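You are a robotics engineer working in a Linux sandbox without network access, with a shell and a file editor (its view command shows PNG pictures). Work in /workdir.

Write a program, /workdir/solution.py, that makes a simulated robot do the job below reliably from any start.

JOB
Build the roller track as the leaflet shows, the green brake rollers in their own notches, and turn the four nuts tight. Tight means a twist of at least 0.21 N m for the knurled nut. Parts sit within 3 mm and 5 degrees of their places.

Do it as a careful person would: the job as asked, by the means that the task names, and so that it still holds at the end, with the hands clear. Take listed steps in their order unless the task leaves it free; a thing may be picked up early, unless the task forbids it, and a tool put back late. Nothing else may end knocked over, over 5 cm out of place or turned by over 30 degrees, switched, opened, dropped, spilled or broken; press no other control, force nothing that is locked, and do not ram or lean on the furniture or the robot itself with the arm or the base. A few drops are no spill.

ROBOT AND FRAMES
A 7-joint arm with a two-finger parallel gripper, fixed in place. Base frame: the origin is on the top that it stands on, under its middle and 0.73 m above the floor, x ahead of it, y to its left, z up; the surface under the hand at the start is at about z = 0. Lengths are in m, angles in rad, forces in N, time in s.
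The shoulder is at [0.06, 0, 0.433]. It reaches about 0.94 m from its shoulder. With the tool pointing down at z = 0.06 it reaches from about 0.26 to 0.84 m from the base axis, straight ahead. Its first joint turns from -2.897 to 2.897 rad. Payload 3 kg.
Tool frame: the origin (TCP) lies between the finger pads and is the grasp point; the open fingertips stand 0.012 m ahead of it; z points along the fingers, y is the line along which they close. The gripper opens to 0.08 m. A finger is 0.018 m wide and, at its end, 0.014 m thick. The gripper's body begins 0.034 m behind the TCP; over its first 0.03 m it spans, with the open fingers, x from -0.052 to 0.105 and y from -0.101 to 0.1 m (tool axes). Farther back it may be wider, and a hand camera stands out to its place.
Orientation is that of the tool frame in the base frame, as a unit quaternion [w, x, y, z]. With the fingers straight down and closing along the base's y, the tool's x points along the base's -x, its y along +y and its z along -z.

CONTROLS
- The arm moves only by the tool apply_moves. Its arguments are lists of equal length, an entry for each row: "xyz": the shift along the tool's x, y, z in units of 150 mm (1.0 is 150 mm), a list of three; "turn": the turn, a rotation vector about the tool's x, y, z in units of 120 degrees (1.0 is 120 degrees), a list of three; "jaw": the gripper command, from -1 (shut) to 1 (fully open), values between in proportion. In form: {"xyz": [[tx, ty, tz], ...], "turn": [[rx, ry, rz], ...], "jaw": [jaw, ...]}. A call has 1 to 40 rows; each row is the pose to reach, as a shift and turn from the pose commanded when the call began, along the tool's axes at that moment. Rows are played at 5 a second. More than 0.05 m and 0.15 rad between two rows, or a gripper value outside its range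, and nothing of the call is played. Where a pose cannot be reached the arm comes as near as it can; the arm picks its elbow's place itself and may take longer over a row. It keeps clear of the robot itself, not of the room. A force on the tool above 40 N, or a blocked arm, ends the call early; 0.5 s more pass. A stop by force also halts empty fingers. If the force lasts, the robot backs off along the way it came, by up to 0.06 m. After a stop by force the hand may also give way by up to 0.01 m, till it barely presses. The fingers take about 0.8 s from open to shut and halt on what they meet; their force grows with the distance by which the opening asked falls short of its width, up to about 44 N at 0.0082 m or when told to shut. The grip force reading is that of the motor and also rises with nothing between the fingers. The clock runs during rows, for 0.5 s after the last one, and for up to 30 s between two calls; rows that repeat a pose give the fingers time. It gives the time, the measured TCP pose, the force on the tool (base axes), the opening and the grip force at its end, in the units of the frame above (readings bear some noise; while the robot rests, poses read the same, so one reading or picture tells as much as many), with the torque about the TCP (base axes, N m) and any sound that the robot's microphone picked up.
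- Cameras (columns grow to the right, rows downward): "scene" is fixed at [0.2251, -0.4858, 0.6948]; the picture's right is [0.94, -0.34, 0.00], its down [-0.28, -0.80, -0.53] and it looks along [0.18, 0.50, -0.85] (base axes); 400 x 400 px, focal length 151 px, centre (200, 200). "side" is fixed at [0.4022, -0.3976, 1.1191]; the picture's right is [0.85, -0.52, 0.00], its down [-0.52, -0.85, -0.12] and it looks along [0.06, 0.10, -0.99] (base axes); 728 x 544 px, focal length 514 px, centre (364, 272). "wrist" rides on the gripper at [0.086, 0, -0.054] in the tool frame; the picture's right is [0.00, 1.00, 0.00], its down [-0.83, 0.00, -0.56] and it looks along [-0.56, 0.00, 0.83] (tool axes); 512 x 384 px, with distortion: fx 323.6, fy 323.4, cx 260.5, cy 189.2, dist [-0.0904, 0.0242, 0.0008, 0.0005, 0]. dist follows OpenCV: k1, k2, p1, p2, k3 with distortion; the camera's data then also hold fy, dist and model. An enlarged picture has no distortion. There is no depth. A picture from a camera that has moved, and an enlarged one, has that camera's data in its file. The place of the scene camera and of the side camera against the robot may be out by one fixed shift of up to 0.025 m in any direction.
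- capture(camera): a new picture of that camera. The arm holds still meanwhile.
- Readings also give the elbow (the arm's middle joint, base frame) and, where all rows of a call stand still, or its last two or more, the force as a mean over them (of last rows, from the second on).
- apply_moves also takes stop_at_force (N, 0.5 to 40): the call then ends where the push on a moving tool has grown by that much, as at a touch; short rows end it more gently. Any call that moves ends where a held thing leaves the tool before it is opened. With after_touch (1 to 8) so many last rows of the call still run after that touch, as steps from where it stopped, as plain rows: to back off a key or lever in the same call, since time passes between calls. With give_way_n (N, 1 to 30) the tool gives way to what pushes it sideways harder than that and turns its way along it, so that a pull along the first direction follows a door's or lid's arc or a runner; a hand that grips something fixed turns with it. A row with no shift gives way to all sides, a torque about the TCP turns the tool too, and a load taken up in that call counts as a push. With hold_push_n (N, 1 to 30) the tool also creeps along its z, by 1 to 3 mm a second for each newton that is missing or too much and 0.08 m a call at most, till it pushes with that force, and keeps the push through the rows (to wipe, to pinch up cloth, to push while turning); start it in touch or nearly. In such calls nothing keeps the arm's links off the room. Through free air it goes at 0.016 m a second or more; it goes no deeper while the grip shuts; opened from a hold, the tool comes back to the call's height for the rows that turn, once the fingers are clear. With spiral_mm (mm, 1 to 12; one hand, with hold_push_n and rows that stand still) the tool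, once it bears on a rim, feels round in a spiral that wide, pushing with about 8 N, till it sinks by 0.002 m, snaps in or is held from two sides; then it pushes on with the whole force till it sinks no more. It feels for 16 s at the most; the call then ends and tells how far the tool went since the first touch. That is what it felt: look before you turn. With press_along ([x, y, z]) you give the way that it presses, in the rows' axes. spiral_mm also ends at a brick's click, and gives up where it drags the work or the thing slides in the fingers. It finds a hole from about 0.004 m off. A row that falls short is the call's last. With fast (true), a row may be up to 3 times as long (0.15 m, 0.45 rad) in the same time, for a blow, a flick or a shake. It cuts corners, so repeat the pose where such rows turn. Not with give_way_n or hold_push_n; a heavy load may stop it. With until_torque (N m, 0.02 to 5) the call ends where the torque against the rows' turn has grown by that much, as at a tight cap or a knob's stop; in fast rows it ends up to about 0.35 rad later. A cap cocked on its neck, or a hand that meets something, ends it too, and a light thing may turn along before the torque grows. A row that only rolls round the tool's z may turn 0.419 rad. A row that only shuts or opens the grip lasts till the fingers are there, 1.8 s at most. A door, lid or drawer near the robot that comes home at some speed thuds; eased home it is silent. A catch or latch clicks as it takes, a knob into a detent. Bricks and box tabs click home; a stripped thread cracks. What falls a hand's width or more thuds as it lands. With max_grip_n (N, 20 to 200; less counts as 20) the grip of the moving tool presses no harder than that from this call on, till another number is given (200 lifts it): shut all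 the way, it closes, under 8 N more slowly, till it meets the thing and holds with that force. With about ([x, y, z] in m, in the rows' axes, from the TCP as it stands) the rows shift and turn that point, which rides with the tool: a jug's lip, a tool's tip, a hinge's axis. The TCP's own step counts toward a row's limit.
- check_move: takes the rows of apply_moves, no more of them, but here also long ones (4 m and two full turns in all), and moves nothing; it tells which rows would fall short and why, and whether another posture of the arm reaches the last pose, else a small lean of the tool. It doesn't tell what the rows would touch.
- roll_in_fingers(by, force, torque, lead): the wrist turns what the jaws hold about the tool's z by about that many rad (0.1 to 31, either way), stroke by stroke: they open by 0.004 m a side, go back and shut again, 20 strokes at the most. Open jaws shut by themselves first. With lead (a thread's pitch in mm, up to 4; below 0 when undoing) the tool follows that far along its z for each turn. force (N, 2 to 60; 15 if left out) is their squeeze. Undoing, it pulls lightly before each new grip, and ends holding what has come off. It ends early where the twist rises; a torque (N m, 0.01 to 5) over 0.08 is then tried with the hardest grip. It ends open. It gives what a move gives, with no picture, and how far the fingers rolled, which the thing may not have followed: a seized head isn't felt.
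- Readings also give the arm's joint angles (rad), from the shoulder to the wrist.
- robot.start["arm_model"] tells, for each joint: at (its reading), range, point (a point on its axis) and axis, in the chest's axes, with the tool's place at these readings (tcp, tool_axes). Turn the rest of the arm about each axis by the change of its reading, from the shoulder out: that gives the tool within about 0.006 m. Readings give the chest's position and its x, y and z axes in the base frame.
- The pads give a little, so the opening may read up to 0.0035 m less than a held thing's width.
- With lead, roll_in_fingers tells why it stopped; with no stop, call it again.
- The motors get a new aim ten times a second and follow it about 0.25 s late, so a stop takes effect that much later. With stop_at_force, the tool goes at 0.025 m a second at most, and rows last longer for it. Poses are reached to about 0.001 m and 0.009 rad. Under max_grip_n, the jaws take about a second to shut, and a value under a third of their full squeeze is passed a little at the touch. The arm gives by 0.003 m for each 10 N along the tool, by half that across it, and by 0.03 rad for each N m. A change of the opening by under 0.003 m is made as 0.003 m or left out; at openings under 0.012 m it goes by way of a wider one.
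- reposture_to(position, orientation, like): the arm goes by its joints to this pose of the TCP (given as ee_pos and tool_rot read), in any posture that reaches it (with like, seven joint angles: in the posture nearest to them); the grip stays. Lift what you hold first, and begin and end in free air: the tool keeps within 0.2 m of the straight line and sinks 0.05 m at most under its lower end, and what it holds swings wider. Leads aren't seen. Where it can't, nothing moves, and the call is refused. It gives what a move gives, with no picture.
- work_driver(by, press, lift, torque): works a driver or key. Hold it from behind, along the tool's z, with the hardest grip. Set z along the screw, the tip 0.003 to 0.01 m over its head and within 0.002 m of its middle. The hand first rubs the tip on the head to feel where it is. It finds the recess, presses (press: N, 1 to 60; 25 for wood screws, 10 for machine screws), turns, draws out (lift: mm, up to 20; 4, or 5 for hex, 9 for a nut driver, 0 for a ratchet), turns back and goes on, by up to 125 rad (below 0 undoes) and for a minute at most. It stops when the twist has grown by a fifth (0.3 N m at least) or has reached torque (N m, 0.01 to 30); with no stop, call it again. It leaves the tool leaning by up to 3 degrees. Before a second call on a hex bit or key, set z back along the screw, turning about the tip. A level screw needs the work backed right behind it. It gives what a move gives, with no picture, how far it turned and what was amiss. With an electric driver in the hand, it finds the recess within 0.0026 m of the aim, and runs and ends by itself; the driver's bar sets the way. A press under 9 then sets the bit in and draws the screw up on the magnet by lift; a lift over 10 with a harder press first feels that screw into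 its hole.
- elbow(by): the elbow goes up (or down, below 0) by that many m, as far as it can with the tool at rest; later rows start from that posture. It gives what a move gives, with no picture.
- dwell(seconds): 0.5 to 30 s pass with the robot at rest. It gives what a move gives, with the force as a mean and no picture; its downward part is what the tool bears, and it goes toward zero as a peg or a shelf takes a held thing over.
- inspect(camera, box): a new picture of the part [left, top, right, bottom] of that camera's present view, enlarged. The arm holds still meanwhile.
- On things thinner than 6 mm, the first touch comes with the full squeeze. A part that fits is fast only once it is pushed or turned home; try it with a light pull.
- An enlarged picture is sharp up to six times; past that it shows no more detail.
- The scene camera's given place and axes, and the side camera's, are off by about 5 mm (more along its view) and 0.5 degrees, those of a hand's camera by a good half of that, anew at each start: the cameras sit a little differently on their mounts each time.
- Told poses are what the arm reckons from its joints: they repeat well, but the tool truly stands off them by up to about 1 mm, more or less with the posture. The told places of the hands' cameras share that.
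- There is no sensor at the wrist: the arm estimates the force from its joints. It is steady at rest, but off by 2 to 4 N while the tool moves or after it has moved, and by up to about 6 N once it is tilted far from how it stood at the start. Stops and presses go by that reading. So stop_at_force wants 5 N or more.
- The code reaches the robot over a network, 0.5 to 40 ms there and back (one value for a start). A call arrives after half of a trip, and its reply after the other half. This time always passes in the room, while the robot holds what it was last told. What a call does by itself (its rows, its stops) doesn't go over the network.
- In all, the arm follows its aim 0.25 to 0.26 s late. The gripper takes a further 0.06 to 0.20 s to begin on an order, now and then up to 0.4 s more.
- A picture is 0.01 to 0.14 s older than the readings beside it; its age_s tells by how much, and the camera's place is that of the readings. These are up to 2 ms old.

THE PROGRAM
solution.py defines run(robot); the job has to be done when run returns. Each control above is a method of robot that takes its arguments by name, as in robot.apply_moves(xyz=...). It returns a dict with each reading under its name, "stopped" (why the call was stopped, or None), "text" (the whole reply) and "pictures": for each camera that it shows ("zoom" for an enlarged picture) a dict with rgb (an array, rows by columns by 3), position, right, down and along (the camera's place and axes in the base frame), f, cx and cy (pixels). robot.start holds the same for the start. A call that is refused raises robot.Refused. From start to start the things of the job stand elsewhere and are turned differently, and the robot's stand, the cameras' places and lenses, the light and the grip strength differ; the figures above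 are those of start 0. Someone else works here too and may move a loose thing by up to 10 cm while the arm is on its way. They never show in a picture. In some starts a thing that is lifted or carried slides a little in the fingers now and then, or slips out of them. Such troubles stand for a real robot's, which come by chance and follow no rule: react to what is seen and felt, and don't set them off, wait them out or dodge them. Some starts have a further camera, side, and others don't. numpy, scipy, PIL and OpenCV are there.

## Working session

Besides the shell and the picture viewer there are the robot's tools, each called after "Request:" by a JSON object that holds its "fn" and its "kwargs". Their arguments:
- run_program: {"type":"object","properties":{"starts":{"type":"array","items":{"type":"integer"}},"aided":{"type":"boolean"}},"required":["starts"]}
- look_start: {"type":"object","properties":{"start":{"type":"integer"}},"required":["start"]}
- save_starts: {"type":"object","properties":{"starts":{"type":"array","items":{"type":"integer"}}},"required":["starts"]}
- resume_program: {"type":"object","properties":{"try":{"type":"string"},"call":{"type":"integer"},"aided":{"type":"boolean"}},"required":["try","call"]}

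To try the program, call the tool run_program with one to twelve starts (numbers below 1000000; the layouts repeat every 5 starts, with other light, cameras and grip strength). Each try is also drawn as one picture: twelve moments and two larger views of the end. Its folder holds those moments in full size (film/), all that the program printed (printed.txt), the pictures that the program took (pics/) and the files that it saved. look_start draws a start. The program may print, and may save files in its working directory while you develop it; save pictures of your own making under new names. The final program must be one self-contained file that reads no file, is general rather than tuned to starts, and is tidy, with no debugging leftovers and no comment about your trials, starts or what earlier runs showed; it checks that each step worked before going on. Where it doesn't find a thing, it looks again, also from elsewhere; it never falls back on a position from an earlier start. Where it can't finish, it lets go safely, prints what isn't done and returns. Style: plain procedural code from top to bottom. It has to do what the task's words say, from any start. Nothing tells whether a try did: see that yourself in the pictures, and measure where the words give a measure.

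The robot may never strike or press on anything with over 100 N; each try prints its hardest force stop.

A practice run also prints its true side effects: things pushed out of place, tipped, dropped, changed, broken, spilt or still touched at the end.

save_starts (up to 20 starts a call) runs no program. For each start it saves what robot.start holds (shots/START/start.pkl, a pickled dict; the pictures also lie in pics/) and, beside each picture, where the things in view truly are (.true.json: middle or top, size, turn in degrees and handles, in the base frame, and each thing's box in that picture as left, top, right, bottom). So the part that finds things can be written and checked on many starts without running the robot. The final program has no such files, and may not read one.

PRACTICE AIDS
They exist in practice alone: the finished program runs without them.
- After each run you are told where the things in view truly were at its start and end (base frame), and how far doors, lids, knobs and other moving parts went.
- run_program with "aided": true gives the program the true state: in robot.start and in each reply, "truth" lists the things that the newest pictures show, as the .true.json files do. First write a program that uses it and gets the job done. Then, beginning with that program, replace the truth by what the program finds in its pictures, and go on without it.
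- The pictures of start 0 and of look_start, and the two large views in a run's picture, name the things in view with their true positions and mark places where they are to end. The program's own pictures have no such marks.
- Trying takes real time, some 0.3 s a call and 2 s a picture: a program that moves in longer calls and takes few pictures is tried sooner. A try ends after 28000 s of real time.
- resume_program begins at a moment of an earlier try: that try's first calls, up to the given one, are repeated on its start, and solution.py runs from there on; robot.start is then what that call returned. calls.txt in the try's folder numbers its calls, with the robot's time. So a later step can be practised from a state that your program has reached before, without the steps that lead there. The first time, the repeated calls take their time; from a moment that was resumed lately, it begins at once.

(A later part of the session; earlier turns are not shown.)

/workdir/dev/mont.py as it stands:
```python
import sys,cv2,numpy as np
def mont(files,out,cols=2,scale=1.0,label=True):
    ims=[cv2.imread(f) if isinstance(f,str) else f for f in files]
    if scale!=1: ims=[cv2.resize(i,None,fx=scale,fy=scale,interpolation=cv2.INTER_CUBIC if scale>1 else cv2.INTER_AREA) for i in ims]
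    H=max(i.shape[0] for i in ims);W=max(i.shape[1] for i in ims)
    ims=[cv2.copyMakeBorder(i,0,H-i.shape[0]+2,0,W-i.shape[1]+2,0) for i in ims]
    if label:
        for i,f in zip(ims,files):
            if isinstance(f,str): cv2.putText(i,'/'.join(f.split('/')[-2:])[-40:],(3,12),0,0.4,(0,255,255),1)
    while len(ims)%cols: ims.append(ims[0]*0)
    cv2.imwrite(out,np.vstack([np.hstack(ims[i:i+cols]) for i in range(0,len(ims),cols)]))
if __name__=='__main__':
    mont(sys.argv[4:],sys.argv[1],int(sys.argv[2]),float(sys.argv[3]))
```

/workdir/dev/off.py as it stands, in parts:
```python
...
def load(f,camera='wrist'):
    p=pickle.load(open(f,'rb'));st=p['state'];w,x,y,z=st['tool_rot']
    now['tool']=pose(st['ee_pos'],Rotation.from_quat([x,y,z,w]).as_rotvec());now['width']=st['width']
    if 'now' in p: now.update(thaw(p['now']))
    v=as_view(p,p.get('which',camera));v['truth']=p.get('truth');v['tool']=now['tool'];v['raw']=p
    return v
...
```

```bash
cd /workdir; cat dev/kin.py; cat dev/off.py; cat lg; ls dev; ls runs | tail -30; df -h . | tail -1
```

```text
import numpy as np, pickle
from scipy.spatial.transform import Rotation as Rot
from scipy.optimize import least_squares
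s=pickle.load(open('/workdir/shots/0/start.pkl','rb'))
M=s['arm_model']; CH=np.array(s['chest position'])
AT=np.array(M['at']);PT=np.array(M['point'])+CH;AX=np.array(M['axis']);AX/=np.linalg.norm(AX,axis=1)[:,None]
RNG=np.array(M['range']);TCP=np.array(M['tcp'])+CH;TR=np.array(M['tool_axes']).T
def fk(q,all=False):
    R=np.eye(3);t=np.zeros(3);pts=[]
    Rs=Rot.from_rotvec(AX*(np.array(q)-AT)[:,None]).as_matrix()
    for i in range(7):
        pts.append(R@PT[i]+t)
        t=t+R@(PT[i]-Rs[i]@PT[i]);R=R@Rs[i]
    if all: return R@TCP+t,R@TR,np.array(pts)
    return R@TCP+t,R@TR
def ik(p,R,q0,w=1e-3):
    q0=np.clip(q0,RNG[:,0]+1e-3,RNG[:,1]-1e-3)
    def f(q):
        a,B=fk(q);return np.r_[a-p,0.3*Rot.from_matrix(R.T@B).as_rotvec(),w*(q-q0)]
    r=least_squares(f,q0,bounds=(RNG[:,0],RNG[:,1]))
    return r.x,np.linalg.norm(r.fun[:6])
import sys,pickle,time,glob
sys.path.insert(0,'/workdir/dev')
from mont import mont
for f in ('p1_geo','p2_see','p3_move','p4_job'):
    try: exec(open(f'/workdir/dev/{f}.py').read())
    except FileNotFoundError: pass
np.set_printoptions(precision=4,suppress=True,linewidth=170)
PARTS={p['name']:p for p in (STEEL,GREEN,STOP,RAIL,NUT)}
def thaw(o):
    if isinstance(o, tuple) and len(o) == 2 and isinstance(o[0], str) and o[0] == 'PART': return PARTS[o[1]]
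    if isinstance(o, dict): return {k: thaw(v) for k, v in o.items()}
    if isinstance(o, (list, tuple)): return type(o)(thaw(v) for v in o)
    return o
def load(f,camera='wrist'):
    p=pickle.load(open(f,'rb'));st=p['state'];w,x,y,z=st['tool_rot']
    now['tool']=pose(st['ee_pos'],Rotation.from_quat([x,y,z,w]).as_rotvec());now['width']=st['width']
    if 'now' in p: now.update(thaw(p['now']))
    v=as_view(p,p.get('which',camera));v['truth']=p.get('truth');v['tool']=now['tool'];v['raw']=p
    return v
def canvas(v): return np.ascontiguousarray(np.clip(v['rgb'][...,::-1],0,255).astype(np.uint8))
def draw(im,v,part,T,col=(0,255,0),dots=False):
    for s in part['solids']+[m for m,_ in part['marks']]:
        h=silhouette(v,inv(v['camera'])@T,s)
        if h is not None: cv2.polylines(im,[np.round(h[1]*8).astype(np.int32)],True,col,1,cv2.LINE_AA,3)
    if dots:
        P=edges(v,part,T,3,[])
        for u in P[1][P[3]]: cv2.circle(im,tuple(np.round(u*8).astype(int)),6,(0,0,255),-1,cv2.LINE_AA,3)
    return im
def desc(T): return np.r_[T[:3,3]*1e3,np.degrees(Rotation.from_matrix(T[:3,:3]).as_euler('ZYX'))].round(1)
#!/bin/bash
# lg run from to [width]
awk -v a=$2 -v b=$3 '{n=substr($0,2,4)+0; if (substr($0,1,1)=="[" && n>=a && n<=b) print}' /workdir/runs/$1*/log.txt | sed -e 's/, /,/g' -e 's/the force on the tool changed.*/TOUCH/' -e "s/{'stop_at_force': \([0-9]*\)}/s\1/" -e 's/  */ /g' -e "s/ q $//" | cut -c1-${4:-170}
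base.py
cal.pkl
dbg.py
e1.py
e2.py
e3.py
e4.py
e5.py
e6.py
e7.py
e8.py
e9.py
fit0.py
kin.py
mont.py
mot.py
o1.py
o10.py
o2.py
o3.py
o4.py
o5.py
o6.py
o7.py
o8.py
o9.py
off.py
p1_geo.py
p2_see.py
p3_move.py
p4_job.py
show.py
t.py
t2.py
t3.py
t4.py
t5.py
t6.py
t7.py
t_a.py
t_b.py
t_c.py
t_d.py
t_e.py
t_f.py
t_r.py
tri.py
vis.py
x0.pkl
018_start10
019_start10
020_start10
021_start10
022_start10
023_start10
024_start10
025_start10
026_start10
027_start10
028_start11
028_start12
028_start13
028_start14
028_start15
028_start16
028_start17
028_start18
028_start19
028_start20
029_start14
030_start21
030_start22
030_start23
030_start24
030_start25
030_start26
030_start27
030_start28
031_start27
/dev/vda        252G  3.1G   79G   4% /
```

View /workdir/start0/pics/000_side.png

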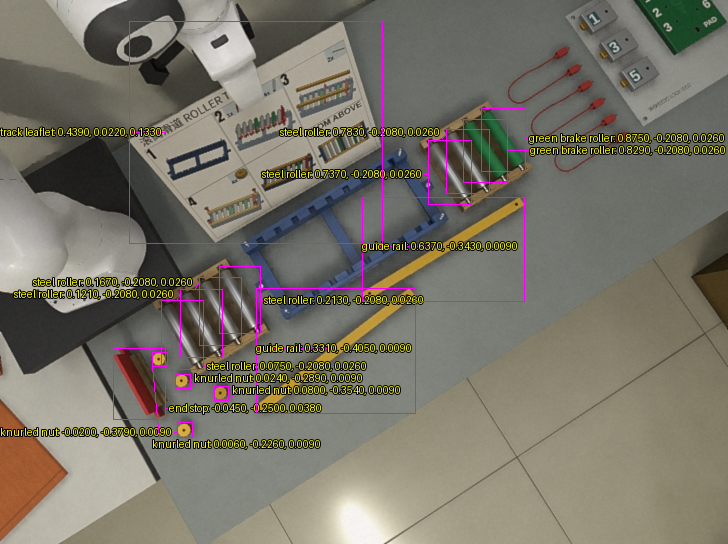

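```bash
cd /workdir; grep -l -i crack runs/*/log.txt; grep -h -o -i "\(sound\|heard\)[^']*" runs/02[89]*/log.txt runs/030*/log.txt | cut -c1-80 | sort | uniq -c | sort -rn | head; head -c 600 runs/030_start22/calls.txt; ls runs/030_start22 | grep -v "^v\|^s0\|^s1"; cat dev/o9.py | head -50
```

```text
1 0.0 s inspect
2 3.4 s apply_moves
3 3.4 s inspect
4 8.0 s apply_moves
5 8.0 s inspect
6 10.2 s apply_moves
7 10.2 s inspect
8 13.6 s apply_moves
9 13.6 s inspect
10 15.8 s apply_moves
11 15.8 s inspect
12 19.0 s apply_moves
13 19.1 s inspect
14 19.1 s inspect
15 19.2 s inspect
16 19.2 s inspect
17 22.4 s apply_moves
18 22.4 s inspect
19 26.1 s apply_moves
20 26.1 s inspect
21 30.2 s apply_moves
22 30.3 s inspect
23 36.5 s apply_moves
24 36.5 s inspect
25 37.5 s check_move
26 39.0 s apply_moves
27 39.1 s inspect
28 40.5 s apply_moves
29 41.2 s apply_moves
30 43.4 s apply_moves
31 44.5 s applycalls.txt
film
film.png
log.txt
pics
printed.txt
solution.py
from off import *
import re
def cases(pat='028_start*',kinds=None):
    for d in sorted(glob.glob('/workdir/runs/'+pat)):
        for l in open(d+'/log.txt'):
            m=re.search(r'fit \(\(view(\d+), view(\d+)\), ([a-z ]+), \[([^\]]*)\]',l)
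            if m and (kinds is None or m.group(3) in kinds):
                g=np.array([float(v) for v in m.group(4).split(',')])
                T=pose(g[:3]/1e3,Rotation.from_euler('ZYX',np.radians(g[3:])).as_rotvec())
                vs=[load(f'{d}/v{int(m.group(k)):03d}.pkl') for k in (1,2)]
                tr=min(vs[1]['truth']+vs[0]['truth'],key=lambda t:norm(np.array(t['centre'])-T[:3,3]))
                yield d[-2:],int(m.group(2)),PARTS[m.group(3)],T,vs,np.array(tr['centre'])
if __name__=='__main__':
  for d,n,part,T,vs,c in cases(kinds=['steel roller']):
    if c[0]>.1 and c[0]<.7: continue
    e=lambda U:((U[:3,3]-c)*1e3).round(1)
    A,a=fit(vs,part,T,part['play'],obstacles(T),.006)
    S=level((*T[:2,3],part['rest']),heading(T))
    B,b=fit(vs,part,S,(.02,.02,0,0,0,.2),obstacles(T),.006)
    C,cc=fit(vs[:1],part,S,(.02,.02,0,0,0,.2),obstacles(T),.006)
    Dd,dd=fit(vs[1:],part,S,(.02,.02,0,0,0,.2),obstacles(T),.006)
    print(d,n,int(c[0]*1e3),e(T),e(A),round(a,2),e(B)[:2],round(b,2),e(C)[:2],round(cc,2),e(Dd)[:2],round(dd,2))
```

```bash
cd /workdir; grep -h "roll_" runs/030_start22/log.txt | head -12 | cut -c1-260; python3 - <<'E'
import pickle
s=pickle.load(open('shots/0/start.pkl','rb'))
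print([k for k in s]); print(s['text'][:1200])
E
```

```text
[ 324  481.7]    . roll_ 0 {'by': np.float64(1.7999999999999998), 'force': 20, 'torque': 0.273, 'lead': 1.0} [289.1, -286.2, 78.7, 38.3, -0.2, -0.2] w 0.0422 F [-0.6, 0.0, 2.3] q   1.798
[ 326  492.8]    . roll_ 0 {'by': np.float64(1.7999999999999998), 'force': 20, 'torque': 0.273, 'lead': 1.0} [289.1, -286.3, 78.7, 38.4, -0.0, 0.1] w 0.0426 F [1.0, 1.3, 0.4] q   1.798
[ 328  505.3]    . roll_ 0 {'by': np.float64(1.7999999999999998), 'force': 20, 'torque': 0.273, 'lead': 1.0} [288.2, -285.9, 79.3, 38.5, -0.0, 0.4] w 0.0418 F [1.4, -0.9, 0.6] q   1.798
[ 330  517.9]    . roll_ 0 {'by': np.float64(1.7999999999999998), 'force': 20, 'torque': 0.273, 'lead': 1.0} [289.6, -285.5, 79.3, 38.1, 0.2, -0.3] w 0.0418 F [0.8, -0.6, 0.0] q   1.798
[ 332  538.4]    . roll_ 0 {'by': np.float64(1.7999999999999998), 'force': 20, 'torque': 0.273, 'lead': 1.0} [287.8, -286.4, 79.8, 10.9, -0.2, 0.1] w 0.0418 F [0.0, -2.2, 0.7] q   1.798
[ 334  551.5]    . roll_ 0 {'by': np.float64(1.7999999999999998), 'force': 20, 'torque': 0.273, 'lead': 1.0} [289.9, -285.6, 80.3, 38.6, 0.1, 0.1] w 0.0414 F [-0.2, -0.5, 1.2] q   1.798
[ 336  564.9]    . roll_ 0 {'by': np.float64(1.7999999999999998), 'force': 20, 'torque': 0.273, 'lead': 1.0} [289.9, -285.7, 80.8, 38.5, -0.1, -0.0] w 0.0403 F [1.4, -2.7, -0.4] q   1.798
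[ 338  577.1]    . roll_ 0 {'by': np.float64(1.7999999999999998), 'force': 20, 'torque': 0.273, 'lead': 1.0} [291.1, -285.6, 80.1, 39.2, 0.1, 0.0] w 0.0403 F [1.1, -1.1, 1.1] q   1.798
[ 340  590.4]    . roll_ 0 {'by': np.float64(1.7999999999999998), 'force': 20, 'torque': 0.273, 'lead': 1.0} [289.1, -286.4, 79.1, 38.6, 0.1, 0.0] w 0.0403 F [-0.2, 0.4, 1.4] q   1.798
[ 342  605.6]    . roll_ 0 {'by': np.float64(1.7999999999999998), 'force': 20, 'torque': 0.273, 'lead': 1.0} [288.7, -286.0, 79.3, 140.0, 0.3, 0.0] w 0.0407 F [1.8, 0.7, 0.5] q  the twist at the wrist rose to the torque asked for 0.035
[ 344  616.2]    . roll_ 0 {'by': np.float64(1.7999999999999998), 'force': 20, 'torque': 0.273, 'lead': 1.0} [288.5, -286.6, 80.0, 38.2, -0.1, -0.1] w 0.0403 F [2.4, -1.5, 0.9] q   1.798
[ 346  631.4]    . roll_ 0 {'by': np.float64(1.7999999999999998), 'force': 20, 'torque': 0.273, 'lead': 1.0} [288.4, -285.7, 78.7, 138.8, -0.1, 0.0] w 0.0399 F [-0.1, -1.0, 0.4] q  the twist at the wrist rose to the torque asked for 0.017
['stopped', 'text', 'clock', 'ee_pos', 'tool_rot', 'ft_force', 'torque', 'width', 'gripper_force', 'joint angles', 'elbow', 'chest position', 'chest axes', 'pictures', 'arm_model']
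clock: 0.0
ee_pos: [0.4324, 0.044, 0.3766]
tool_rot: [-0.001, -0.001, 1.0, 0.0]
ft_force: [0.0, 0.0, 0.0]
torque: [0.0, 0.0, 0.0]
width: 0.08
gripper_force: 0.0
joint angles: [0.105, -0.463, 0.014, 2.69, 0.007, 0.916, 0.112]
elbow: [-0.0069, -0.006, 0.753]
chest position: [-0.0, -0.0002, 0.4332]
chest axes: [[1.0, -0.0002, 0.0], [0.0002, 1.0, 0.0], [0.0, 0.0, 1.0]]
```

```bash
cd /workdir; for d in runs/030_start2*; do echo $d; cut -c1-110 $d/printed.txt | head -8; done
```

```text
runs/030_start21
20 read_leaflet  -> (1, 4)
249 sits_right rail, [0.0, 81.0, 54.0, 0.0, 0.0, 0.0]) -> False
253 pick rail, [562.1, -119.0, 9.0, 2.9, -0.0, 0.0] -> False
255 pick rail, [559.0, -117.8, 9.0, 2.8, -0.0, -0.0 -> False
RuntimeError: too many failures
clock 368.8 calls 257 views 59 real 427 j5 (2.477, 191)
runs/030_start22
16 read_leaflet  -> (1, 4)
32 DROP steel roller [0.7835, -0.2087, 0.0622]
33 insert [-159.4, 0.0, 36.0, 90.0, 0.0, 0.0]) -> False
593 sits_right nut, [186.0, -81.0, 71.0, 0.0, 0.0, 0.0]) -> False
646 insert [186.0, -81.0, 78.0, 0.0, 0.0, 0.0]) -> False
RuntimeError: too many failures
clock 1621.0 calls 684 views 88 real 2212 j5 (2.468, 199)
runs/030_start23
15 read_leaflet  -> (1, 4)
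285 tighten [-186.0, -81.0, 71.0, 0.0, 0.0, 0.0]) -> False
326 insert [-186.0, -81.0, 78.0, 0.0, 0.0, 0.0]) -> False
377 insert [-186.0, -81.0, 78.0, 0.0, 0.0, 0.0]) -> False
RuntimeError: too many failures
clock 542.8 calls 424 views 81 real 666 j5 (2.417, 184)
runs/030_start24
15 read_leaflet  -> (1, 4)
110 DROP steel roller [0.1704, -0.2126, 0.065]
110 insert [8.1, 0.0, 36.0, 90.0, 0.0, 0.0]) -> False
199 pick steel roller, [75.2, -209.1, 26.2, 89.9, - -> False
211 pick steel roller, [75.0, -208.6, 26.1, 90.0, - -> False
RuntimeError: too many failures
clock 276.6 calls 225 views 48 real 297 j5 (1.077, 20)
runs/030_start25
15 read_leaflet  -> (1, 4)
579 sits_right nut, [186.0, -81.0, 71.0, 0.0, 0.0, 0.0]) -> False
614 insert [186.0, -81.0, 78.0, 0.0, 0.0, 0.0]) -> False
629 pick nut, [5.3, -227.1, 8.7, 53.7, 0.0, 0.0], v -> False
RuntimeError: too many failures
clock 1506.8 calls 687 views 90 real 2088 j5 (2.407, 191)
runs/030_start26
16 read_leaflet  -> (1, 4)
548 sits_right nut, [186.0, -81.0, 71.0, 0.0, 0.0, 0.0]) -> False
600 insert [186.0, -81.0, 78.0, 0.0, 0.0, 0.0]) -> False
644 insert [186.0, -81.0, 78.0, 0.0, 0.0, 0.0]) -> False
RuntimeError: too many failures
clock 1541.6 calls 682 views 89 real 2163 j5 (2.391, 184)
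runs/030_start27
16 read_leaflet  -> (1, 4)
365 tighten [-186.0, -81.0, 71.0, 0.0, 0.0, 0.0]) -> False
402 insert [-186.0, -81.0, 78.0, 0.0, 0.0, 0.0]) -> False
438 insert [-186.0, -81.0, 78.0, 0.0, 0.0, 0.0]) -> False
RuntimeError: too many failures
clock 1084.4 calls 474 views 77 real 1554 j5 (2.416, 193)
runs/030_start28
15 read_leaflet  -> (1, 4)
521 sits_right nut, [186.0, -81.0, 71.0, 0.0, 0.0, 0.0]) -> False
530 pick nut, [8.9, -142.3, 8.7, 50.4, 0.0, 0.0], v -> False
536 pick nut, [-48.3, -166.1, 8.7, 56.7, 0.0, 0.0], -> False
RuntimeError: too many failures
clock 1062.6 calls 538 views 83 real 1257 j5 (2.313, 406)
```

```bash
cd /workdir; ./lg 030_start21 238 250 190
```

```text
[ 238 333.7] truth held guide rail minus belief [0.0,-0.5,3.2] yaw -1.0 tilt 3
[ 238 333.7] view 53 wrist
[ 238 333.7] fit ((view53),rail,[475.0,-123.5,99.8,-0.5,0.1,-0.1]) -> ([475.0,-124.1,102.6,-0.8,-3.3,-0.1],0.9746)
[ 238 333.7] <- see_held True
[ 238 333.7] fit ((view53),frame,[474.6,-205.2,0.0,-0.2,0.0,0.0]) -> ([474.6,-205.3,0.0,-0.2,0.0,0.0],1)
[ 239 334.6] . apply 1 [427.0,-123.6,100.7,0.1,3.1,-0.2] w 0.0196 F [-1.7,0.4,-0.5]
[ 240 335.3] . apply 1 [425.5,-124.0,99.2,0.1,3.6,0.3] w 0.0196 F [-1.8,-0.3,-0.5]
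[ 241 336.0] . apply 1 [425.3,-123.8,99.6,0.1,3.4,-0.2] w 0.0196 F [-1.9,-0.6,-1.3]
[ 242 341.5] . apply 39 s9 [425.6,-124.5,77.7,0.1,3.4,-0.3] w 0.0196 F [-0.8,-0.6,1.1] q [-0.4,0.5,0.0,2.6,-0.4,0.1,-0.0] stopped in row 25: TOUCH
[ 242 341.5] feel_in (,rail,0.06544)
[ 243 358.2] . apply 2 {'hold_push_n': 12,'spiral_mm': 7} [425.2,-116.6,64.7,3.2,8.5,-0.3] w 0.0196 F [-0.1,0.6,-2.3] q stopped in row 2: it sank and bears again,or is held from two sides; t
[ 243 358.2] <- feel_in None
[ 243 358.2] <- insert True
[ 244 359.2] . apply 1 [425.1,-116.6,64.5,3.2,8.5,-0.3] w 0.0286 F [-1.4,0.3,-0.9]
[ 245 360.1] . apply 2 [429.0,-115.9,93.6,3.2,8.5,-0.3] w 0.0286 F [-0.1,-1.0,-0.7]
[ 246 361.2] . apply 1 [428.9,-115.7,94.4,3.2,8.5,-0.3] w 0.0796 F [-0.5,-1.4,-1.1]
[ 246 361.2] sits_right (,rail,[0.0,81.0,54.0,0.0,0.0,0.0])
[ 247 361.2] view 54 wrist
[ 247 361.2] fit ((view54),rail,[474.8,-124.2,54.0,-0.2,0.0,0.0]) -> ([474.8,-123.2,53.9,0.0,0.0,0.0],0.08725)
[ 248 363.2] . apply 7 [365.8,-87.9,239.8,-0.3,0.1,-0.1] w 0.0796 F [-0.7,-1.2,0.0] q [-0.5,-0.3,0.2,3.0,0.1,0.4,-0.4] 
[ 249 363.2] view 55 wrist
[ 249 363.2] fit ((view55),rail,[474.8,-124.2,54.0,-0.2,0.0,0.0]) -> ([474.8,-114.8,53.2,3.1,-0.4,-0.0],0.9759)
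[ 249 363.2] <- sits_right False
[ 249 363.2] locate (,rail,[474.8,-124.2,54.0,-0.2,0.0,0.0])
[ 250 364.4] . apply 3 [365.0,-88.1,239.8,-0.0,-0.1,0.1] w 0.0796 F [-1.4,-0.4,0.1]
```

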